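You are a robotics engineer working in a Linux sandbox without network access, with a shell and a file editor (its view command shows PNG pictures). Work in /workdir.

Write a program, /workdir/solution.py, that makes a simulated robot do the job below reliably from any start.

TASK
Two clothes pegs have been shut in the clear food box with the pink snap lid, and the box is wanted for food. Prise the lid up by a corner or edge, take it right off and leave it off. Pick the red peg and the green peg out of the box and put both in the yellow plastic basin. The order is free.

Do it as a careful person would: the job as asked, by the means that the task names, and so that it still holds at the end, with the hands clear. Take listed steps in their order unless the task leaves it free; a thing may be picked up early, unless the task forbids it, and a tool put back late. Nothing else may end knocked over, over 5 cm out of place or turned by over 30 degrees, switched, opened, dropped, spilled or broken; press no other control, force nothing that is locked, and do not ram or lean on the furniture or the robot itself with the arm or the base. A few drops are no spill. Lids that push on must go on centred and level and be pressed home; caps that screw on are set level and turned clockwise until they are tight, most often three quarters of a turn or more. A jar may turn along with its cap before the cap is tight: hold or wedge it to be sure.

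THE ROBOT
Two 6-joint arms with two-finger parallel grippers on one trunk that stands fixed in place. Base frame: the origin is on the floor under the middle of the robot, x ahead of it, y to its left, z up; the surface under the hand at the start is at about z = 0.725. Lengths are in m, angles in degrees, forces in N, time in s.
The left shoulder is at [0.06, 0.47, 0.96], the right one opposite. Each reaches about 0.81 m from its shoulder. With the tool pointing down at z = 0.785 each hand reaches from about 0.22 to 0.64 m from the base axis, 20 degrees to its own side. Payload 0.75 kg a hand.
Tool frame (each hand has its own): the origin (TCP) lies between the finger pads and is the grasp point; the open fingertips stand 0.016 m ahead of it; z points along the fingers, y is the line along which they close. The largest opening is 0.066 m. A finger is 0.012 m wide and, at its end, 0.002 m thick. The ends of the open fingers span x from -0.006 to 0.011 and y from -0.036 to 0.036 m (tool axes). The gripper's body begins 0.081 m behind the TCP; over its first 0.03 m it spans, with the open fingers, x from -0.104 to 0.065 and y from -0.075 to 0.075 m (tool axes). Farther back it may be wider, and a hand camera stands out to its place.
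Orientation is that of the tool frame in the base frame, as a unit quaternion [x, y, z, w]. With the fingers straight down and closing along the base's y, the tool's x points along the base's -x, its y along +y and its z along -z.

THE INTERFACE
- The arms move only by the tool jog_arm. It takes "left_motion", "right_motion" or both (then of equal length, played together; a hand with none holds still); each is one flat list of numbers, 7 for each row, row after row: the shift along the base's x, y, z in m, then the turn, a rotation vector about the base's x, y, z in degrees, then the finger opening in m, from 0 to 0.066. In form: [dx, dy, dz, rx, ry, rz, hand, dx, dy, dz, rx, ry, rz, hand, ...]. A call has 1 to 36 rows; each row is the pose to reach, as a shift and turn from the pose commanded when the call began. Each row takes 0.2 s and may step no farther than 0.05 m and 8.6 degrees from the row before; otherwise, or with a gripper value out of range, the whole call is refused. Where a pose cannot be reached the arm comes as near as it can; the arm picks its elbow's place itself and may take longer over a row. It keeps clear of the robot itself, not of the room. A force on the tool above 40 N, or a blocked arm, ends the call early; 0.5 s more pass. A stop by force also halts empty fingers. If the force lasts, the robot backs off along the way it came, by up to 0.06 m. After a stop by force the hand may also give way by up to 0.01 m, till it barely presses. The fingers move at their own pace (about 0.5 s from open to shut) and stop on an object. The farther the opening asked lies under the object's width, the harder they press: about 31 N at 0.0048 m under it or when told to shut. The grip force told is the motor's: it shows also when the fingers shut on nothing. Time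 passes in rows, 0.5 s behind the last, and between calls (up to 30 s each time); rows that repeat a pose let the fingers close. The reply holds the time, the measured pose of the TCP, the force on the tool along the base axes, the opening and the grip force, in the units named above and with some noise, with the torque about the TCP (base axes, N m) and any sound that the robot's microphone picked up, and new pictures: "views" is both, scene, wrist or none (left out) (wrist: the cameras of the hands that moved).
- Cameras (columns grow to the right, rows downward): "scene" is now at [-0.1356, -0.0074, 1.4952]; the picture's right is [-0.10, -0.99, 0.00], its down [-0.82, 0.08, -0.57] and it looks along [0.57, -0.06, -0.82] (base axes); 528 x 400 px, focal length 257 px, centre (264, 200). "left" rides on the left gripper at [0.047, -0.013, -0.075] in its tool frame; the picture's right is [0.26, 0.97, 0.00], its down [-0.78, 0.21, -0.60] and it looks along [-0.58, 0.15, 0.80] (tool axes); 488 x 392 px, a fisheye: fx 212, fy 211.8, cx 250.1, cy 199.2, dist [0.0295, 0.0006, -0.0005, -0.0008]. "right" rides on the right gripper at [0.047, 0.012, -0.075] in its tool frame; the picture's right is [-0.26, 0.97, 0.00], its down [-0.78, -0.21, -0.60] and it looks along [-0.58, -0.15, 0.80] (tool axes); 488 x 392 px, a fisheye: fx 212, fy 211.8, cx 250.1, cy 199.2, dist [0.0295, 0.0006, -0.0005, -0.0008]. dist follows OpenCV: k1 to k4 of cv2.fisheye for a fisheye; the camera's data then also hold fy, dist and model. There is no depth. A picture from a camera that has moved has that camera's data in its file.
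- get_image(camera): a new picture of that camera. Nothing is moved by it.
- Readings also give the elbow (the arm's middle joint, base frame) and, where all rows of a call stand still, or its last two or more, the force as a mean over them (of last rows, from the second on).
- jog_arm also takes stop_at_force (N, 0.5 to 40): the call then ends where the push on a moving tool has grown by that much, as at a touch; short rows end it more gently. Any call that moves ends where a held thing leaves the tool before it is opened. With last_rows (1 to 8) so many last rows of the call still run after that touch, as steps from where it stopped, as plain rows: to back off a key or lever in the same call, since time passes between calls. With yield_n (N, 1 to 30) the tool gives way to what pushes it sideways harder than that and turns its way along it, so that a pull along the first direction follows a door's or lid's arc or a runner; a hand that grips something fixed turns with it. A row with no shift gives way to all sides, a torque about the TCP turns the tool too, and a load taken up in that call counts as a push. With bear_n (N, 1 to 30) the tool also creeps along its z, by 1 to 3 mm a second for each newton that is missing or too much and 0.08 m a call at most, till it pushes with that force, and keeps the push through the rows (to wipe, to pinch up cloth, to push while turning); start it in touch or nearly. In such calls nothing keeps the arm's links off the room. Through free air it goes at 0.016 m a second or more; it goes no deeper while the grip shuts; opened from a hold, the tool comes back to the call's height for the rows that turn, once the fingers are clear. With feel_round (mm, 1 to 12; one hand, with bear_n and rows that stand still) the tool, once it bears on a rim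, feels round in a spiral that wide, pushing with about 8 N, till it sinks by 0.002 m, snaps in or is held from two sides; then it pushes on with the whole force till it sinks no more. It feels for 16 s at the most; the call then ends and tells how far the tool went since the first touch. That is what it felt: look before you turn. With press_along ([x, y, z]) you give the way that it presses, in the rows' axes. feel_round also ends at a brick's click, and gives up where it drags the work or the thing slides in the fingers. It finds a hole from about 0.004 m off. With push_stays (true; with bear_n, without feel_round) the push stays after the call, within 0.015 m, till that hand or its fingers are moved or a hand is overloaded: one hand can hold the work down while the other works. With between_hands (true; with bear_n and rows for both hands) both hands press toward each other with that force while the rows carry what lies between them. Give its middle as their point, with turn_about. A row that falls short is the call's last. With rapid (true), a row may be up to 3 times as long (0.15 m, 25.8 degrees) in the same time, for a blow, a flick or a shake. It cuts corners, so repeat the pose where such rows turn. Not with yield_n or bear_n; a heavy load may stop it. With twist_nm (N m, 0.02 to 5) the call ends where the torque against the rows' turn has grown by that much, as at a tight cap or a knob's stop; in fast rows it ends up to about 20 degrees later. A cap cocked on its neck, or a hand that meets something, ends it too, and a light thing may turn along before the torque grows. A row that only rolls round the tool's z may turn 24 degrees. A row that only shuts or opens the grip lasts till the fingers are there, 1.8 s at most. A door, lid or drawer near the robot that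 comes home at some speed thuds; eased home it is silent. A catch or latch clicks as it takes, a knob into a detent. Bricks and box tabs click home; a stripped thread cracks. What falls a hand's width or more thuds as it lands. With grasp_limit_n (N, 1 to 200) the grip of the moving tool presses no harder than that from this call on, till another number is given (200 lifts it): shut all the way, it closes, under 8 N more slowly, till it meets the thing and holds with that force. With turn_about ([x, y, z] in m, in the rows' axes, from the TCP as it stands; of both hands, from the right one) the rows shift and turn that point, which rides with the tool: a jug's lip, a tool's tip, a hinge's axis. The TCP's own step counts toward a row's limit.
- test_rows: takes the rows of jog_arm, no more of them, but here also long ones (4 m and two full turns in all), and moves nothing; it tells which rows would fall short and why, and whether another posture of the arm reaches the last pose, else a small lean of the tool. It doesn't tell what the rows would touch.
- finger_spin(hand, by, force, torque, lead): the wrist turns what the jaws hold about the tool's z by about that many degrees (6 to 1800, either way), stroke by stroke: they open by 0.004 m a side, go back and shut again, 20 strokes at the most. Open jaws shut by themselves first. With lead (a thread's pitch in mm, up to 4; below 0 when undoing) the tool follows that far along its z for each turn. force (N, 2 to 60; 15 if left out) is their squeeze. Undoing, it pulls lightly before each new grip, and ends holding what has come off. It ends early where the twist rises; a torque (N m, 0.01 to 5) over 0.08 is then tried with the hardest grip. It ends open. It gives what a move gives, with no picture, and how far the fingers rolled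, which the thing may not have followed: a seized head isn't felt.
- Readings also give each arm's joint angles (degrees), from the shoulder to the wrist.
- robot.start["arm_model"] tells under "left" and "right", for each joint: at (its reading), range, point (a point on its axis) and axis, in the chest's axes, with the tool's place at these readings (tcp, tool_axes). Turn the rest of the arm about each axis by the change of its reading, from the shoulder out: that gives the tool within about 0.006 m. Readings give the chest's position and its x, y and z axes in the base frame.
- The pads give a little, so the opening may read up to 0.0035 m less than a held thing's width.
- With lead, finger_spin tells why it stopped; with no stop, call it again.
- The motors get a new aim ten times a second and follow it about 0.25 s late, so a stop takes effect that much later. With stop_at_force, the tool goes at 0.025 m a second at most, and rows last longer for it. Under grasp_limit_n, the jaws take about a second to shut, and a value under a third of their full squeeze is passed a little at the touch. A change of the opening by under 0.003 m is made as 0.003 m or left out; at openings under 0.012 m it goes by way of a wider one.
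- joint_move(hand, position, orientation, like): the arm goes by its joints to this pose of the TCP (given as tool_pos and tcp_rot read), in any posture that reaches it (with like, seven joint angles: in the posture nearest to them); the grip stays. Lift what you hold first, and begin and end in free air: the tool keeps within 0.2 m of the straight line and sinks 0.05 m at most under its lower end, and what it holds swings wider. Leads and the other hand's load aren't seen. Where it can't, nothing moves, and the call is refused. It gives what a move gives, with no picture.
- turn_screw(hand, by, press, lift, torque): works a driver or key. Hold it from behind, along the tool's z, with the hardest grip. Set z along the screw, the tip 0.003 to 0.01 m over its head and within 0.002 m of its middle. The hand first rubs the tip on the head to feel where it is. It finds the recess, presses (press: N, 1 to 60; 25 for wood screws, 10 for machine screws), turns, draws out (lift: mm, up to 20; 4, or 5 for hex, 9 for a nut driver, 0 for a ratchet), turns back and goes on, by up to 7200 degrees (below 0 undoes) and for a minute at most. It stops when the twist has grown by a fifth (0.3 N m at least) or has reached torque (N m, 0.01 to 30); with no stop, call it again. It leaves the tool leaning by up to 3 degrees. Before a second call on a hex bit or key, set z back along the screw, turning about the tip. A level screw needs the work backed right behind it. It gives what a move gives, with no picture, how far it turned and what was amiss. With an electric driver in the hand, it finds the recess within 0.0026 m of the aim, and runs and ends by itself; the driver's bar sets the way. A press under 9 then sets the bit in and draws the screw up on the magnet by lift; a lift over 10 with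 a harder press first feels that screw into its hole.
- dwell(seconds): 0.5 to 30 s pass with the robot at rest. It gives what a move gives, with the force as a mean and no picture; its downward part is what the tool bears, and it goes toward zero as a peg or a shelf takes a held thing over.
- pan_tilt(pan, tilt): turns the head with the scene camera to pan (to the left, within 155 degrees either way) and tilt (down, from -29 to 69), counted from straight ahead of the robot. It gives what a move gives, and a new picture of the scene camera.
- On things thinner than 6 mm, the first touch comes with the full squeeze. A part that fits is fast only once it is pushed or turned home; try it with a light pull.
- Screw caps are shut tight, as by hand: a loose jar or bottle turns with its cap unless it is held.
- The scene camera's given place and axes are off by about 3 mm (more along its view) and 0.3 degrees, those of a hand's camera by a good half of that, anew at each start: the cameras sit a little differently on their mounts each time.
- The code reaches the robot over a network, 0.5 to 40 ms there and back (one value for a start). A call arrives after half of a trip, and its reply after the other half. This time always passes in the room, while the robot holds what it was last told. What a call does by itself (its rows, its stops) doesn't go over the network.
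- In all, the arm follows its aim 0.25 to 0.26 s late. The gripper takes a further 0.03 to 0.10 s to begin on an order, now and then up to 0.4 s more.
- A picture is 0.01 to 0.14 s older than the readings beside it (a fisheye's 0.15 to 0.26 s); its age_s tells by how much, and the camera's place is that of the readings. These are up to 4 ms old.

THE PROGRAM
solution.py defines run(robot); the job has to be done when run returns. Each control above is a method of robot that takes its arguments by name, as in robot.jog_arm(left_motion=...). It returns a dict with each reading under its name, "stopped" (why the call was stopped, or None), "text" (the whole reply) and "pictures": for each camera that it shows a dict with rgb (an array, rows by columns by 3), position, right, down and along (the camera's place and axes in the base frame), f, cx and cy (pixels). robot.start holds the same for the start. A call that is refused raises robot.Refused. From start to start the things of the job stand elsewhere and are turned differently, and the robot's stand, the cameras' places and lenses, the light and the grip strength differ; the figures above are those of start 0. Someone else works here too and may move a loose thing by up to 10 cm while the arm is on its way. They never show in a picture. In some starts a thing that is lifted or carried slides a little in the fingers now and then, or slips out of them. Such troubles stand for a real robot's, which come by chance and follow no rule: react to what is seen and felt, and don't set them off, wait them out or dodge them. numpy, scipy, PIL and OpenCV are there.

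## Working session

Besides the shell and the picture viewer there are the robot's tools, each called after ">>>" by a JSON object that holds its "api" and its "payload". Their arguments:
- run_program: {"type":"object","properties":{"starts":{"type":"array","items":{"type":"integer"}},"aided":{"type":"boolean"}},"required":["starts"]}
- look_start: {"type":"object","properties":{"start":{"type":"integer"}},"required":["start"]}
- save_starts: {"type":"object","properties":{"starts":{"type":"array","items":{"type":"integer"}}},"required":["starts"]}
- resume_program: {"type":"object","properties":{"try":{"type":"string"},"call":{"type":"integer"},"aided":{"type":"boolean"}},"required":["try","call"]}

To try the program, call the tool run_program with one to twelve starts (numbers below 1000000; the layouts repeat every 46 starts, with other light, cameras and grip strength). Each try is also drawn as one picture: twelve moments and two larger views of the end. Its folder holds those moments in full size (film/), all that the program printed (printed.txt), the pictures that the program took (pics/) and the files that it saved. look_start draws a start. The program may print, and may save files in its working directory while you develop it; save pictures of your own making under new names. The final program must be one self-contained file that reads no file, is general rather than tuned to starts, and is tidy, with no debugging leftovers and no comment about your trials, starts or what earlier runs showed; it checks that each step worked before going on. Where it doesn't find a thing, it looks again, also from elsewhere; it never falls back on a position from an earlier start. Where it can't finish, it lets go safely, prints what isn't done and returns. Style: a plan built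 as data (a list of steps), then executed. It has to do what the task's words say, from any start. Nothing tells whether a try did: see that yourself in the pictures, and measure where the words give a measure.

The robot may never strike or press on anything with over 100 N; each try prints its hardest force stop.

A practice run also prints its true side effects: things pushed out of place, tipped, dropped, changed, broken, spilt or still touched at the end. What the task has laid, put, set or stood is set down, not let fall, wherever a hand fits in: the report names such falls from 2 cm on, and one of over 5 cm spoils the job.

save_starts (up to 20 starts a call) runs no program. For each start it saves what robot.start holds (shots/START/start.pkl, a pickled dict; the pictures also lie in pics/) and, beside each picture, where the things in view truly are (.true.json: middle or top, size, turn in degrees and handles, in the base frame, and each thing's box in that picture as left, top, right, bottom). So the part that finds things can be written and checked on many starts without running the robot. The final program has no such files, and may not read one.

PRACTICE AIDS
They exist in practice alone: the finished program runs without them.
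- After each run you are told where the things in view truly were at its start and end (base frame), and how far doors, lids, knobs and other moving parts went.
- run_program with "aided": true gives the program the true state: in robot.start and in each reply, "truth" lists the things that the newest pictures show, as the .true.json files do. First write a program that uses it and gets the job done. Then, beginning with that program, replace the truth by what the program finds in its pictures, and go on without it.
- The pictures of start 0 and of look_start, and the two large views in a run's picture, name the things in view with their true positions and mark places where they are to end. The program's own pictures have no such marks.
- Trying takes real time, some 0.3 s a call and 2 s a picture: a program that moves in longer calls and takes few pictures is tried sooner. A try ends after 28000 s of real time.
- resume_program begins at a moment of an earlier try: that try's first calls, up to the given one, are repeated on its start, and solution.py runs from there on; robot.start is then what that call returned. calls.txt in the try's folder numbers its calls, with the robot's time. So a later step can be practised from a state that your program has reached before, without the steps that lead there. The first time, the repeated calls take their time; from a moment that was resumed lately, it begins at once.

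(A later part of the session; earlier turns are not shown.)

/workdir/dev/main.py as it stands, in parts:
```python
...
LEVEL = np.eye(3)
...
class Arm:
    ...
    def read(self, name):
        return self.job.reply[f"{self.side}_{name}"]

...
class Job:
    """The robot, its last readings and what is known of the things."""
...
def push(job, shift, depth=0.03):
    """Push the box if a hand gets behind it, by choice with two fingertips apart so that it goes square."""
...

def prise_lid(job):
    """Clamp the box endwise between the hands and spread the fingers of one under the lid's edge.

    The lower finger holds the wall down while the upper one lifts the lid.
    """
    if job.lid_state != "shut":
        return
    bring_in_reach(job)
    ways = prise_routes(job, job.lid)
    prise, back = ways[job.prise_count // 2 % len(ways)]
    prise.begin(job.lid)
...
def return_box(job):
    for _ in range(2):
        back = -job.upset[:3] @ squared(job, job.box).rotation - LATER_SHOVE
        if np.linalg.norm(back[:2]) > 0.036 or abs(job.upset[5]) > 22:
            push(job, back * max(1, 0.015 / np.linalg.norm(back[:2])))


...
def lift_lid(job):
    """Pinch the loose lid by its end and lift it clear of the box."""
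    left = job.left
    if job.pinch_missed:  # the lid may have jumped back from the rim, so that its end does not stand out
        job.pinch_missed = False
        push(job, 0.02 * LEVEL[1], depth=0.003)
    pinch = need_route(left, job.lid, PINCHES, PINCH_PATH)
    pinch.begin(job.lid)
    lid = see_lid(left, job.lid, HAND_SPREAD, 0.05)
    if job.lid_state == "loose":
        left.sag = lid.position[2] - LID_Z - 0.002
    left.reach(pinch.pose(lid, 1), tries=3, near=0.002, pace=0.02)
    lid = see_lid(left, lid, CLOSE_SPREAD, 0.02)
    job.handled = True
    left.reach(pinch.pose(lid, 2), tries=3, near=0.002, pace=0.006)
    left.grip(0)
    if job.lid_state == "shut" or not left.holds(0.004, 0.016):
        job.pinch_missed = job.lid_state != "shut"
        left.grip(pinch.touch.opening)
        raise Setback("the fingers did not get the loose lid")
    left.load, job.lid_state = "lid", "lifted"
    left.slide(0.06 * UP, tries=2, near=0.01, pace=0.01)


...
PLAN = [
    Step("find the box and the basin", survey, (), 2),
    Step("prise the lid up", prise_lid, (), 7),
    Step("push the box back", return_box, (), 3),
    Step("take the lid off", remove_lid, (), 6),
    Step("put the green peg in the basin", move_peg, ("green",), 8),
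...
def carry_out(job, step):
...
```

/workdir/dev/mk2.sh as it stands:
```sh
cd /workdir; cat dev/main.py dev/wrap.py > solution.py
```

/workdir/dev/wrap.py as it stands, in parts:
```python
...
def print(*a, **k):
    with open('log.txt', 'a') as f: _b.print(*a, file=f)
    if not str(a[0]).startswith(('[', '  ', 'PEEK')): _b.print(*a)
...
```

>>> {"api": "run_program", "payload": {"starts": [260,256,253,273], "aided": true}}

```text
start 260: the program ran to its end; ended at 306 s after 249 calls; force stops 0; side effects: none; picture: runs/085_start260/film.png
truly, at the start (base frame, m): food box middle [0.4, 0.073, 0.789], turned 90.0 degrees; plastic basin middle [0.375, -0.177, 0.751], turned 11.0 degrees; lid middle [0.4, 0.073, 0.816], turned 90.0 degrees; round chopping board middle [0.42, 0.073, 0.742], turned 90.0 degrees; clothes peg middle [0.601, 0.267, 0.73], turned 90.0 degrees; clothes peg jaw middle [0.601, 0.278, 0.73], turned to -0.0 degrees (shut 0.0, open 26.0)
truly, at the end (base frame, m): food box middle [0.404, 0.066, 0.789], turned 85.0 degrees; clothes peg middle [0.363, -0.192, 0.734], turned 73.0 degrees; plastic basin middle [0.375, -0.175, 0.751], turned 11.0 degrees; clothes peg middle [0.371, -0.166, 0.734], turned 80.0 degrees; tea cup middle [0.502, -0.669, 0.781], turned 90.0 degrees; tea cup middle [0.508, -0.745, 0.781], turned 90.0 degrees; lid middle [0.417, 0.337, 0.73], turned 98.0 degrees; tea cup middle [0.573, -0.748, 0.781], turned 90.0 degrees; tea tray middle [0.615, -0.6, 0.742], turned 87.0 degrees; teapot lid middle [0.668, -0.716, 0.888], turned -120.0 degrees; teapot middle [0.67, -0.713, 0.818], turned -120.0 degrees
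truly, parts that move: clothes peg jaw turns from 0 (shut) to 26 (open) degrees: -0 at the start, -0 to -0 on the way, -0 at the end; clothes peg jaw turns from 0 (shut) to 26 (open) degrees: -0 at the start, -0 to -0 on the way, -0 at the end; clothes peg jaw turns from 0 (shut) to 26 (open) degrees: -0 at the start, -0 to -0 on the way, -0 at the end; clothes peg jaw turns from 0 (shut) to 26 (open) degrees: -0 at the start, -0 to -0 on the way, -0 at the end; clothes peg jaw turns from 0 (shut) to 26 (open) degrees: -0 at the start, -0 to -0 on the way, -0 at the end; clothes peg jaw turns from 0 (shut) to 26 (open) degrees: -0 at the start, -0 to -0 on the way, -0 at the end; clothes peg jaw turns from 0 (shut) to 26 (open) degrees: -0 at the start, -0 to -0 on the way, -0 at the end; clothes peg jaw turns from 0 (shut) to 26 (open) degrees: -0 at the start, -0 to -0 on the way, -0 at the end
Done: the lid is off and both pegs are in the basin.

start 256: the program ran to its end; ended at 313 s after 260 calls; force stops 0; side effects: none; picture: runs/085_start256/film.png
truly, at the start (base frame, m): food box middle [0.45, 0.086, 0.789], turned 90.0 degrees; plastic basin middle [0.605, -0.202, 0.751], turned -26.0 degrees; lid middle [0.45, 0.086, 0.816], turned 90.0 degrees; round chopping board middle [0.47, 0.086, 0.742], turned 90.0 degrees; clothes peg middle [0.651, 0.28, 0.73], turned 90.0 degrees; clothes peg jaw middle [0.651, 0.291, 0.73], turned to -0.0 degrees (shut 0.0, open 26.0)
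truly, at the end (base frame, m): food box middle [0.452, 0.059, 0.789], turned 88.0 degrees; clothes peg middle [0.597, -0.222, 0.734], turned 84.0 degrees; plastic basin middle [0.601, -0.207, 0.751], turned -26.0 degrees; tea cup middle [0.551, -0.619, 0.781], turned 90.0 degrees; tea cup middle [0.558, -0.695, 0.781], turned 90.0 degrees; lid middle [0.434, 0.335, 0.73], turned 88.0 degrees; tea cup middle [0.622, -0.698, 0.781], turned 90.0 degrees; teapot lid middle [0.718, -0.666, 0.888], turned -120.0 degrees; tea tray middle [0.665, -0.55, 0.742], turned 87.0 degrees
truly, parts that move: clothes peg jaw turns from 0 (shut) to 26 (open) degrees: -0 at the start, -0 to -0 on the way, -0 at the end; clothes peg jaw turns from 0 (shut) to 26 (open) degrees: -0 at the start, -0 to -0 on the way, -0 at the end; clothes peg jaw turns from 0 (shut) to 26 (open) degrees: -0 at the start, -0 to -0 on the way, -0 at the end; clothes peg jaw turns from 0 (shut) to 26 (open) degrees: -0 at the start, -0 to -0 on the way, -0 at the end; clothes peg jaw turns from 0 (shut) to 26 (open) degrees: -0 at the start, -0 to -0 on the way, -0 at the end; clothes peg jaw turns from 0 (shut) to 26 (open) degrees: -0 at the start, -0 to -0 on the way, -0 at the end; clothes peg jaw turns from 0 (shut) to 26 (open) degrees: -0 at the start, -0 to -0 on the way, -0 at the end; clothes peg jaw turns from 0 (shut) to 26 (open) degrees: -0 at the start, -0 to -0 on the way, -0 at the end
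Done: the lid is off and both pegs are in the basin.

start 253: the program ran to its end; ended at 319 s after 257 calls; force stops 0; side effects: none; picture: runs/085_start253/film.png
truly, at the start (base frame, m): food box middle [0.582, 0.1, 0.789], turned 90.0 degrees; plastic basin middle [0.651, -0.167, 0.751], turned 65.0 degrees; lid middle [0.582, 0.1, 0.816], turned 90.0 degrees; round chopping board middle [0.602, 0.1, 0.742], turned 90.0 degrees
truly, at the end (base frame, m): food box middle [0.581, 0.096, 0.789], turned 90.0 degrees; clothes peg middle [0.641, -0.192, 0.734], turned 89.0 degrees; plastic basin middle [0.645, -0.177, 0.751], turned 62.0 degrees; tea cup middle [0.552, -0.569, 0.781], turned 90.0 degrees; tea cup middle [0.558, -0.645, 0.781], turned 90.0 degrees; tea cup middle [0.623, -0.648, 0.781], turned 90.0 degrees; lid middle [0.441, 0.293, 0.73], turned 90.0 degrees; teapot lid middle [0.718, -0.616, 0.888], turned -120.0 degrees; garlic clove middle [0.577, -0.772, 0.732], turned 161.0 degrees; tea tray middle [0.665, -0.5, 0.742], turned 87.0 degrees; stone pestle middle [0.634, -0.799, 0.8], turned 90.0 degrees; teapot middle [0.72, -0.613, 0.818], turned -120.0 degrees
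truly, parts that move: clothes peg jaw turns from 0 (shut) to 26 (open) degrees: -0 at the start, -0 to -0 on the way, -0 at the end; clothes peg jaw turns from 0 (shut) to 26 (open) degrees: -0 at the start, -0 to -0 on the way, -0 at the end; clothes peg jaw turns from 0 (shut) to 26 (open) degrees: -0 at the start, -0 to -0 on the way, -0 at the end; clothes peg jaw turns from 0 (shut) to 26 (open) degrees: -0 at the start, -0 to -0 on the way, -0 at the end; clothes peg jaw turns from 0 (shut) to 26 (open) degrees: -0 at the start, -0 to -0 on the way, -0 at the end; clothes peg jaw turns from 0 (shut) to 26 (open) degrees: -0 at the start, -0 to -0 on the way, -0 at the end; clothes peg jaw turns from 0 (shut) to 26 (open) degrees: -0 at the start, -0 to -0 on the way, -0 at the end; clothes peg jaw turns from 0 (shut) to 26 (open) degrees: -0 at the start, -0 to -0 on the way, -0 at the end
Done: the lid is off and both pegs are in the basin.

start 273: the program ran to its end; ended at 325 s after 266 calls; force stops 0; side effects: none; picture: runs/085_start273/film.png
truly, at the start (base frame, m): food box middle [0.508, 0.05, 0.789], turned 90.0 degrees; plastic basin middle [0.675, -0.225, 0.751], turned -137.0 degrees; lid middle [0.508, 0.05, 0.816], turned 90.0 degrees; round chopping board middle [0.528, 0.05, 0.742], turned 90.0 degrees
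truly, at the end (base frame, m): food box middle [0.511, 0.042, 0.789], turned 95.0 degrees; clothes peg middle [0.665, -0.245, 0.734], turned 101.0 degrees; plastic basin middle [0.667, -0.23, 0.751], turned -140.0 degrees; tea cup middle [0.501, -0.619, 0.781], turned 90.0 degrees; tea cup middle [0.508, -0.695, 0.781], turned 90.0 degrees; tea cup middle [0.572, -0.698, 0.781], turned 90.0 degrees; teapot lid middle [0.668, -0.666, 0.888], turned -120.0 degrees; tea tray middle [0.615, -0.55, 0.742], turned 87.0 degrees; teapot middle [0.669, -0.663, 0.818], turned -120.0 degrees; lid middle [0.404, 0.267, 0.73], turned 95.0 degrees; stone pestle middle [0.584, -0.849, 0.8], turned 90.0 degrees
truly, parts that move: clothes peg jaw turns from 0 (shut) to 26 (open) degrees: -0 at the start, -0 to -0 on the way, -0 at the end; clothes peg jaw turns from 0 (shut) to 26 (open) degrees: -0 at the start, -0 to -0 on the way, -0 at the end; clothes peg jaw turns from 0 (shut) to 26 (open) degrees: -0 at the start, -0 to -0 on the way, -0 at the end; clothes peg jaw turns from 0 (shut) to 26 (open) degrees: -0 at the start, -0 to -0 on the way, -0 at the end; clothes peg jaw turns from 0 (shut) to 26 (open) degrees: -0 at the start, -0 to -0 on the way, -0 at the end; clothes peg jaw turns from 0 (shut) to 26 (open) degrees: -0 at the start, -0 to -0 on the way, -0 at the end; clothes peg jaw turns from 0 (shut) to 26 (open) degrees: -0 at the start, -0 to -0 on the way, -0 at the end; clothes peg jaw turns from 0 (shut) to 26 (open) degrees: -0 at the start, -0 to -0 on the way, -0 at the end
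Done: the lid is off and both pegs are in the basin.
```

```bash
cd /workdir && cat dev/mk4.sh dev/h0.py; cat dev/h18.py; grep -n pan_tilt runs/084_start256/calls.txt
```

```text
cd /workdir; cat dev/main.py dev/wrap.py dev/h0.py dev/$1.py > solution.py

def tl(job):
    T = job.robot.get_image(camera='scene')['truth']
    return ''.join(f"{_mm(t['centre'])}{t['yaw']:.0f}/{t['tilt']}" for t in T if t['name'] == 'lid').replace(', ', ',') or '?'
_pr = Arm.play_rows
def _pr2(self, *a):
    import inspect
    _pr(self, *a)
    names = [f.function for f in inspect.stack()[1:10]]
    if 'put_in_basin' in names and 'set_down' in names:
        T = self.job.robot.get_image(camera=self.side)['truth']
        print('  PEEK', *[f"{t['name'].split()[-1]} {_mm(t['centre'])}/{t['tilt']}" for t in T if t['name'] in ('plastic basin', 'clothes peg') and t['centre'][1] < 0.15], 'z-axis', self.tool.rotation[:, 2].round(2))
Arm.play_rows = _pr2
5:5 7.3 s pan_tilt
48:48 65.4 s pan_tilt
49:49 66.7 s pan_tilt
50:50 67.8 s pan_tilt
```

```bash
cd /workdir && cat > dev/h19.py <<'E'

def run(robot):
    job = Job(robot); job.lid_state = "loose"
    for step in (PLAN[0], PLAN[3]):
        print('  STEP', step.title, carry_out(job, step), job.upset)
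E
sh dev/mk4.sh h19
```

```text
(no output)
```

>>> {"api": "resume_program", "payload": {"try": "runs/084_start260", "call": 43, "aided": true}}

```text
start 260: the program ran to its end; ended at 156 s after 71 calls; force stops 0; side effects: none; picture: runs/086_start260/film.png
truly, at the start (base frame, m): food box middle [0.4, 0.073, 0.789], turned 90.0 degrees; plastic basin middle [0.375, -0.177, 0.751], turned 11.0 degrees; lid middle [0.4, 0.073, 0.816], turned 90.0 degrees; round chopping board middle [0.42, 0.073, 0.742], turned 90.0 degrees; clothes peg middle [0.601, 0.267, 0.73], turned 90.0 degrees; clothes peg jaw middle [0.601, 0.278, 0.73], turned to -0.0 degrees (shut 0.0, open 26.0)
truly, at the end (base frame, m): food box middle [0.395, 0.108, 0.789], turned 99.0 degrees; plastic basin middle [0.375, -0.177, 0.751], turned 11.0 degrees; clothes peg middle [0.4, 0.135, 0.769], turned 99.0 degrees; tea cup middle [0.502, -0.669, 0.781], turned 90.0 degrees; tea cup middle [0.508, -0.745, 0.781], turned 90.0 degrees; lid middle [0.412, 0.335, 0.73], turned 94.0 degrees; tea cup middle [0.573, -0.748, 0.781], turned 90.0 degrees; tea tray middle [0.615, -0.6, 0.742], turned 87.0 degrees; teapot lid middle [0.668, -0.716, 0.888], turned -120.0 degrees; teapot middle [0.67, -0.713, 0.818], turned -120.0 degrees
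truly, parts that move: clothes peg jaw turns from 0 (shut) to 26 (open) degrees: -0 at the start, -0 to -0 on the way, -0 at the end; clothes peg jaw turns from 0 (shut) to 26 (open) degrees: -0 at the start, -0 to -0 on the way, -0 at the end; clothes peg jaw turns from 0 (shut) to 26 (open) degrees: -0 at the start, -0 to -0 on the way, -0 at the end; clothes peg jaw turns from 0 (shut) to 26 (open) degrees: -0 at the start, -0 to -0 on the way, -0 at the end; clothes peg jaw turns from 0 (shut) to 26 (open) degrees: -0 at the start, -0 to -0 on the way, -0 at the end; clothes peg jaw turns from 0 (shut) to 26 (open) degrees: -0 at the start, -0 to -0 on the way, -0 at the end; clothes peg jaw turns from 0 (shut) to 26 (open) degrees: -0 at the start, -0 to -0 on the way, -0 at the end; clothes peg jaw turns from 0 (shut) to 26 (open) degrees: -0 at the start, -0 to -0 on the way, -0 at the end
take the lid off: the fingers did not get the loose lid
```

>>> {"api": "resume_program", "payload": {"try": "runs/084_start256", "call": 48, "aided": true}}

```text
start 256: the program ran to its end; ended at 142 s after 57 calls; force stops 0; side effects: none; picture: runs/087_start256/film.png
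truly, at the start (base frame, m): food box middle [0.45, 0.086, 0.789], turned 90.0 degrees; plastic basin middle [0.605, -0.202, 0.751], turned -26.0 degrees; lid middle [0.45, 0.086, 0.816], turned 90.0 degrees; round chopping board middle [0.47, 0.086, 0.742], turned 90.0 degrees; clothes peg middle [0.651, 0.28, 0.73], turned 90.0 degrees; clothes peg jaw middle [0.651, 0.291, 0.73], turned to -0.0 degrees (shut 0.0, open 26.0)
truly, at the end (base frame, m): food box middle [0.452, 0.058, 0.789], turned 94.0 degrees; clothes peg middle [0.444, 0.053, 0.769], turned 93.0 degrees; plastic basin middle [0.605, -0.202, 0.751], turned -26.0 degrees; clothes peg middle [0.466, 0.075, 0.769], turned 92.0 degrees; tea cup middle [0.551, -0.619, 0.781], turned 90.0 degrees; tea cup middle [0.558, -0.695, 0.781], turned 90.0 degrees; lid middle [0.412, 0.338, 0.73], turned 86.0 degrees; tea cup middle [0.622, -0.698, 0.781], turned 90.0 degrees; teapot lid middle [0.718, -0.666, 0.888], turned -120.0 degrees; tea tray middle [0.665, -0.55, 0.742], turned 87.0 degrees
truly, parts that move: clothes peg jaw turns from 0 (shut) to 26 (open) degrees: -0 at the start, -0 to -0 on the way, -0 at the end; clothes peg jaw turns from 0 (shut) to 26 (open) degrees: -0 at the start, -0 to -0 on the way, -0 at the end; clothes peg jaw turns from 0 (shut) to 26 (open) degrees: -0 at the start, -0 to -0 on the way, -0 at the end; clothes peg jaw turns from 0 (shut) to 26 (open) degrees: -0 at the start, -0 to -0 on the way, -0 at the end; clothes peg jaw turns from 0 (shut) to 26 (open) degrees: -0 at the start, -0 to -0 on the way, -0 at the end; clothes peg jaw turns from 0 (shut) to 26 (open) degrees: -0 at the start, -0 to -0 on the way, -0 at the end; clothes peg jaw turns from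 0 (shut) to 26 (open) degrees: -0 at the start, -0 to -0 on the way, -0 at the end; clothes peg jaw turns from 0 (shut) to 26 (open) degrees: -0 at the start, -0 to -0 on the way, -0 at the end
take the lid off: the fingers did not get the loose lid
```

```bash
cd /workdir && for r in 086_start260 087_start256; do grep -v "FIND.*basin" runs/$r/log.txt | sed -E 's/\| (basin|peg) [^|]*//g' | cut -c1-150; echo; done
```

```text
  PIC #1 scene box [397, 75, 789] 92 0 
   FIND #1 lid ([398, 75, 818], [0.9, -3.9, 4.1], 'moved', [-102, 75, 2]) 0.1
  STEP find the box and the basin True [0. 0. 0. 0. 0. 0.]
[64.2] swing<travel l JM -> [384, 204, 943] F [4, 0, 6] 0.0089 q [10, 16, 129, 96, 73, 120]  
[65.5] travel<begin l [0, 0, -63] -> [385, 204, 881] F [6, -2, 6] 0.0318 q   
[66.5] look<see_lid l [0, 0, 0] -> [385, 204, 880] F [3, 0, 5] 0.0318 q   
  PIC #2 left box [397, 75, 789] 92 0 | lid [393, 69, 821] 95 4
   FIND #2 lid ([377, 64, 804], [4.5, -5.8, 2.5], 'moved', [-20, -11, -14]) 0.1
[68.2] lift_lid<remove_lid l [-12, -42, -64] -> [368, 164, 814] F [-10, 5, 9] 0.0318 q   
[69.1] lift_lid<remove_lid l [7, -2, 12] -> [373, 163, 813] F [-5, 4, -6] 0.0318 q   
[70.1] lift_lid<remove_lid l [-1, 0, 3] -> [372, 163, 813] F [-6, 3, -10] 0.0318 q   
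[71.0] look<see_lid l [0, 0, 0] -> [372, 163, 814] F [-6, 2, -10] 0.0318 q   
  PIC #3 left box [397, 75, 789] 92 0 | lid [393, 69, 821] 95 4
   FIND #3 lid ([372, 66, 810], [4.9, -5.5, -1.1], 'moved', [-5, 2, 5]) 0.1
[72.9] lift_lid<remove_lid l [3, -27, 8] -> [374, 137, 821] F [-5, 3, -10] 0.0318 q   
[74.5] grip<lift_lid l [0, 0, 0] -> [374, 136, 822] F [-3, 2, -8] 0.0 q   
[76.0] grip<lift_lid l [0, 0, 0] -> [374, 136, 822] F [-3, 3, -7] 0.0318 q   
take the lid off: the fingers did not get the loose lid
[77.5] regroup<<module> l [-1, 50, 14] -> [378, 183, 838] F [10, -4, -13] 0.0318 q   
[78.9] travel<park l [0, 0, 107] -> [376, 183, 943] F [-2, 0, -10] 0.0318 q   
[81.5] swing<travel l JM -> [315, 567, 962] F [2, 0, -11] 0.0318 q [-21, -12, 119, 0, 75, -21]  
[82.4] travel<park l [1, 2, 14] -> [317, 571, 976] F [1, 0, -10] 0.0318 q   
  PIC #4 scene box [397, 68, 789] 92 0 
   FIND #4 lid ([398, 53, 818], [1.1, -3.9, 2.0], 'moved', [-102, 53, 2]) 0.1
[86.0] swing<travel r JM -> [413, -66, 926] F [-13, -12, 0] 0.0659 q [38, 23, 89, 36, 50, 104]  
[87.1] travel<begin r [0, 3, -63] -> [418, -58, 870] F [4, 2, 6] 0.0359 q   
[88.1] look<see_lid r [0, 0, 0] -> [418, -59, 869] F [4, 2, 5] 0.0359 q   
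  PIC #5 right box [397, 68, 789] 92 0 | lid [393, 47, 820] 93 4 
   FIND #5 lid ([394, 46, 831], [4.8, 1.3, 2.0], 'moved', [-3, -7, 13]) 0.0
[90.1] push<return_box r [2, 4, -77] -> [413, -54, 792] F [-1, 0, 4] 0.0359 q   
[93.5] push<return_box r [-12, 63, 5] -> [403, 4, 794] F [-14, -13, 4] 0.0359 q   
[94.4] push<return_box r [1, 3, 3] -> [404, 8, 796] F [-14, -13, 5] 0.0359 q   
[95.4] push<return_box r [4, -16, 15] -> [404, -5, 794] F [15, 14, -8] 0.0359 q   
[96.7] push<return_box r [3, -32, 39] -> [409, -36, 833] F [13, 12, -7] 0.0359 q   
[98.1] travel<park r [2, 2, 106] -> [413, -34, 935] F [-3, -2, -9] 0.0359 q   
[100.5] swing<travel r JM -> [320, -569, 968] F [14, -4, 3] 0.0359 q [-21, -12, 118, 0, 75, -21]  
[101.4] travel<park r [-3, 0, 10] -> [315, -570, 978] F [12, -3, 2] 0.0359 q   
  PIC #6 scene box [395, 86, 789] 97 0 
   FIND #6 lid ([399, 90, 818], [0.7, -3.8, 5.9], 'moved', [-101, 90, 2]) 0.1
[105.0] swing<travel r JM -> [401, -30, 925] F [-14, -14, 0] 0.0359 q [43, 26, 85, 33, 50, 110]  
[106.2] travel<begin r [-1, 3, -64] -> [403, -24, 869] F [5, 4, 6] 0.0359 q   
[107.1] look<see_lid r [0, 0, 0] -> [403, -24, 868] F [4, 2, 6] 0.0359 q   
  PIC #7 right box [395, 86, 789] 97 0 | lid [394, 83, 820] 97 3 
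   FIND #7 lid ([396, 81, 828], [3.4, 2.1, 5.6], 'moved', [-3, -8, 10]) 0.1
[108.8] push<lift_lid r [4, 1, -47] -> [401, -23, 818] F [-9, -7, 4] 0.0359 q   
[111.5] push<lift_lid r [-4, 49, 4] -> [399, 23, 819] F [-15, -15, 3] 0.0359 q   
[112.5] push<lift_lid r [4, -15, 16] -> [399, 9, 818] F [16, 15, -7] 0.0359 q   
[113.6] push<lift_lid r [4, -31, 39] -> [406, -17, 860] F [14, 14, -6] 0.0359 q   
[115.0] travel<park r [2, 2, 80] -> [408, -18, 932] F [-3, -1, -10] 0.0359 q   
[117.4] swing<travel r JM -> [320, -569, 968] F [14, -5, 1] 0.0359 q [-21, -12, 118, 0, 75, -21]  
[118.3] travel<park r [-3, 0, 10] -> [315, -570, 978] F [13, -3, 2] 0.0359 q   
  PIC #8 scene box [395, 111, 789] 99 0 
   FIND #8 lid ([398, 117, 817], [-0.3, -1.4, 10.0], 'moved', [-102, 117, 1]) 0.1
[122.2] swing<travel l JM -> [375, 247, 943] F [3, 0, 7] 0.0318 q [3, 13, 137, 97, 75, 118]  
[123.3] travel<begin l [3, -1, -65] -> [372, 245, 875] F [-9, 2, 7] 0.0318 q   
[124.2] look<see_lid l [0, 0, 0] -> [372, 245, 874] F [-10, 1, 8] 0.0318 q   
  PIC #9 left box [395, 111, 789] 99 0 | lid [395, 112, 817] 100 0 
   FIND #9 lid ([379, 100, 801], [1.2, -3.6, 6.7], 'moved', [-19, -17, -16]) 0.0
[126.1] lift_lid<remove_lid l [-6, -46, -69] -> [365, 201, 806] F [-8, 2, 10] 0.0318 q   
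[127.0] lift_lid<remove_lid l [6, -2, 12] -> [368, 199, 807] F [-8, 3, -8] 0.0318 q   
[128.0] look<see_lid l [0, 0, 0] -> [368, 199, 807] F [-7, 2, -7] 0.0318 q   
  PIC #10 left box [395, 111, 789] 99 0 | lid [395, 112, 817] 100 0 
   FIND #10 lid ([374, 107, 808], [1.8, -2.7, 4.8], 'moved', [-5, 7, 7]) 0.0
[129.6] lift_lid<remove_lid l [4, -22, 10] -> [371, 177, 814] F [-6, 4, -10] 0.0318 q   
[130.6] lift_lid<remove_lid l [-5, 1, 0] -> [370, 177, 814] F [3, -1, -13] 0.0318 q   
[131.5] lift_lid<remove_lid l [-2, 1, 0] -> [369, 177, 816] F [9, -3, -11] 0.0318 q   
[133.1] grip<lift_lid l [0, 0, 0] -> [369, 177, 816] F [8, -2, -7] 0.0092 q   
[135.2] slide<lift_lid l [0, 0, 60] -> [372, 176, 876] F [11, -4, -13] 0.0085 q   
[138.0] lay_lid<remove_lid l [31, 234, 4] -> [401, 407, 889] F [-13, -7, 5] 0.0085 q   
[140.9] lay_lid<remove_lid l [-3, 0, -121] -> [396, 409, 769] F [-10, -3, 9] 0.0085 q   
[142.3] grip<lay_lid l [0, 0, 0] -> [396, 410, 769] F [-11, -5, 9] 0.0155 q   
[143.8] lay_lid<remove_lid l [5, -2, -9] -> [399, 408, 748] F [12, 5, -13] 0.0155 q   
[145.2] lay_lid<remove_lid l [-1, -2, -16] -> [398, 408, 731] F [12, 4, -13] 0.0155 q   
[146.3] lay_lid<remove_lid l [0, -2, -9] -> [398, 408, 728] F [2, 7, 5] 0.0155 q   
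[147.9] grip<lay_lid l [0, 0, 0] -> [399, 405, 731] F [0, 3, 10] 0.0244 q   
[149.4] slide<lay_lid l [9, 33, 15] -> [402, 437, 733] F [-6, -3, -7] 0.0263 q   
[151.4] travel<park l [0, 0, 202] -> [408, 440, 931] F [-2, 0, -10] 0.0263 q   
[154.2] swing<travel l JM -> [318, 570, 966] F [13, 5, 0] 0.0263 q [-21, -12, 118, 0, 76, -21]  
[155.2] travel<park l [-1, 0, 10] -> [317, 570, 977] F [14, 5, 3] 0.0263 q   
  PIC #11 scene box [395, 108, 789] 99 0 | lid [412, 335, 730] 94 0
   FIND #11 lid ([405, 335, 744], [-1.0, 2.8, 3.9], 'moved', [-95, 335, -32]) 0.0
  STEP take the lid off True [ 0.     0.042 -0.001  0.     0.     5.986]

  PIC #1 scene box [448, 69, 789] 93 0 
   FIND #1 lid ([435, 52, 818], [0.3, -3.9, 9.3], 'moved', [-65, 52, 2]) 0.1
  STEP find the box and the basin True [0. 0. 0. 0. 0. 0.]
[69.6] swing<travel l JM -> [410, 180, 943] F [4, 0, 6] 0.0072 q [15, 18, 127, 104, 68, 120]  
[70.8] travel<begin l [3, -1, -63] -> [410, 180, 879] F [-4, 2, 6] 0.0322 q   
[71.7] look<see_lid l [0, 0, 0] -> [410, 180, 878] F [-4, 2, 7] 0.0322 q   
  PIC #2 left box [448, 69, 789] 93 0 | lid [437, 56, 821] 100 5
   FIND #2 lid ([456, 65, 824], [1.3, -1.0, 14.3], 'moved', [21, 13, 6]) 0.1
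[73.4] lift_lid<remove_lid l [20, -19, -48] -> [429, 162, 828] F [-8, 3, 7] 0.0322 q   
[74.3] lift_lid<remove_lid l [5, -1, 14] -> [431, 161, 828] F [-4, 2, -8] 0.0322 q   
[75.2] lift_lid<remove_lid l [1, 1, 2] -> [431, 162, 829] F [-6, 2, -8] 0.0322 q   
[76.2] look<see_lid l [0, 0, 0] -> [432, 161, 829] F [-5, 1, -9] 0.0322 q   
  PIC #3 left box [448, 69, 789] 93 0 | lid [437, 56, 821] 100 5
   FIND #3 lid ([454, 67, 825], [1.6, -0.8, 10.9], 'moved', [-2, 2, 0]) 0.1
[78.0] lift_lid<remove_lid l [5, -25, -14] -> [441, 137, 829] F [-12, 5, 7] 0.0322 q   
[79.6] grip<lift_lid l [0, 0, 0] -> [441, 136, 829] F [-10, 3, 5] 0.0 q   
[81.1] grip<lift_lid l [0, 0, 0] -> [441, 136, 829] F [-7, 3, 6] 0.0319 q   
take the lid off: the fingers did not get the loose lid
[82.7] regroup<<module> l [-8, 49, 22] -> [433, 182, 838] F [11, -4, -12] 0.0319 q   
[84.1] travel<park l [0, 0, 104] -> [434, 182, 943] F [7, -2, -9] 0.0319 q   
[86.8] swing<travel l JM -> [315, 568, 963] F [1, 0, -8] 0.0319 q [-21, -12, 119, 0, 75, -21]  
[87.7] travel<park l [1, 2, 15] -> [317, 570, 978] F [-1, 0, -10] 0.0319 q   
  PIC #4 scene box [451, 55, 789] 94 0 
   FIND #4 lid ([438, 38, 818], [0.3, -3.6, 9.8], 'moved', [-62, 38, 2]) 0.1
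[91.2] swing<travel r JM -> [451, -80, 927] F [-14, -10, 0] 0.0661 q [34, 29, 78, 35, 60, 98]  
[92.3] travel<begin r [-1, 2, -63] -> [454, -74, 870] F [2, 1, 5] 0.036 q   
[93.3] look<see_lid r [0, 0, 0] -> [454, -74, 869] F [2, 0, 5] 0.036 q   
  PIC #5 right box [451, 55, 789] 94 0 | lid [441, 42, 821] 102 5 
   FIND #5 lid ([442, 39, 819], [1.2, -5.4, 11.4], 'moved', [4, 1, 1]) 0.1
[94.9] push<lift_lid r [9, 13, -52] -> [459, -64, 812] F [-12, -9, 5] 0.036 q   
[95.9] push<lift_lid r [3, 2, 2] -> [462, -62, 814] F [-13, -11, 5] 0.036 q   
[98.6] push<lift_lid r [-9, 44, 0] -> [455, -17, 815] F [-16, -12, 3] 0.036 q   
[99.5] push<lift_lid r [6, -16, 17] -> [456, -32, 807] F [19, 14, -8] 0.036 q   
[100.7] push<lift_lid r [2, -29, 41] -> [461, -59, 851] F [16, 11, -5] 0.036 q   
[102.0] travel<park r [2, 2, 88] -> [465, -57, 934] F [1, 1, -8] 0.036 q   
[104.3] swing<travel r JM -> [319, -569, 967] F [14, -4, 0] 0.036 q [-21, -12, 118, 0, 75, -21]  
[105.2] travel<park r [-3, 0, 11] -> [315, -570, 976] F [10, -3, -1] 0.036 q   
  PIC #6 scene box [451, 57, 789] 94 0 
   FIND #6 lid ([429, 62, 818], [-1.4, -4.4, 12.1], 'moved', [-71, 62, 2]) 0.1
[109.2] swing<travel l JM -> [398, 189, 944] F [4, 1, 4] 0.0319 q [14, 16, 132, 109, 70, 115]  
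[110.6] travel<begin l [3, -1, -68] -> [396, 191, 873] F [-10, 3, 7] 0.0319 q   
[111.5] look<see_lid l [0, 0, 0] -> [396, 191, 872] F [-10, 2, 8] 0.0319 q   
  PIC #7 left box [451, 57, 789] 94 0 | lid [432, 67, 821] 101 6 
   FIND #7 lid ([451, 77, 823], [-3.9, -2.6, 14.9], 'moved', [22, 16, 4]) 0.1
[113.1] lift_lid<remove_lid l [28, -18, -55] -> [426, 174, 818] F [-8, 3, 9] 0.0319 q   
[114.1] look<see_lid l [0, 0, 0] -> [427, 173, 818] F [-8, 4, 10] 0.0319 q   
  PIC #8 left box [451, 57, 789] 94 0 | lid [432, 67, 821] 101 6 
   FIND #8 lid ([450, 78, 823], [-3.9, -2.5, 12.1], 'moved', [-2, 1, 1]) 0.0
[116.0] lift_lid<remove_lid l [9, -26, 3] -> [436, 147, 821] F [-10, 5, 9] 0.0319 q   
[117.5] grip<lift_lid l [0, 0, 0] -> [436, 146, 821] F [-6, 3, 7] 0.0096 q   
[119.6] slide<lift_lid l [1, -1, 71] -> [439, 144, 879] F [11, -3, -12] 0.0084 q   
[122.6] lay_lid<remove_lid l [-3, 269, 6] -> [431, 411, 889] F [-9, -5, -2] 0.0084 q   
[125.1] lay_lid<remove_lid l [-3, 0, -106] -> [425, 412, 789] F [-12, -3, 8] 0.0084 q   
[126.1] lay_lid<remove_lid l [9, 1, 11] -> [427, 411, 790] F [-7, -1, -4] 0.0084 q   
[127.4] grip<lay_lid l [0, 0, 0] -> [430, 411, 790] F [0, 1, -6] 0.0154 q   
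[128.8] lay_lid<remove_lid l [-3, -2, -18] -> [431, 413, 771] F [13, 6, -10] 0.0154 q   
[130.2] lay_lid<remove_lid l [-2, -3, -18] -> [428, 411, 753] F [14, 5, -4] 0.0162 q   
[131.8] lay_lid<remove_lid l [0, -1, -9] -> [430, 412, 743] F [13, 5, -1] 0.0183 q   
[133.4] grip<lay_lid l [0, 0, 0] -> [429, 412, 742] F [11, 3, -8] 0.0264 q   
[134.9] slide<lay_lid l [5, 32, 10] -> [428, 441, 747] F [-6, -3, -9] 0.0264 q   
[136.8] travel<park l [0, 0, 188] -> [435, 443, 932] F [-3, -3, -9] 0.0264 q   
[139.7] swing<travel l JM -> [317, 569, 968] F [14, 4, 4] 0.0264 q [-21, -12, 118, 0, 76, -21]  
[140.6] travel<park l [-1, 1, 11] -> [316, 570, 978] F [10, 3, 2] 0.0264 q   
  PIC #9 scene box [452, 58, 789] 94 0 | lid [412, 338, 730] 86 0
   FIND #9 lid ([399, 326, 741], [-1.7, 2.2, -4.7], 'moved', [-101, 326, -35]) 0.0
  STEP take the lid off True [-0.005  0.009  0.     0.     0.     2.826]
```

```bash
cd /workdir && python3 - <<'E'
s=open('dev/main.py').read()
def rep(a,b,n=1):
    global s
    assert s.count(a)==n,(a,s.count(a))
    s=s.replace(a,b)
rep('''    if job.pinch_missed:  # the lid may have jumped back from the rim, so that its end does not stand out
        job.pinch_missed = False
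        push(job, 0.02 * LEVEL[1], depth=0.003)
''','')
rep('''        prise_lid(job)
        return_box(job)
''','''        if job.pinch_missed:  # the lid may have jumped back from the rim, so that its end does not stand out
            push(job, 0.02 * LEVEL[1], depth=0.003)
            job.pinch_missed = False
        prise_lid(job)
        return_box(job)
''')
open('dev/main.py','w').write(s)
E
sh dev/mk2.sh
```

```text
(no output)
```

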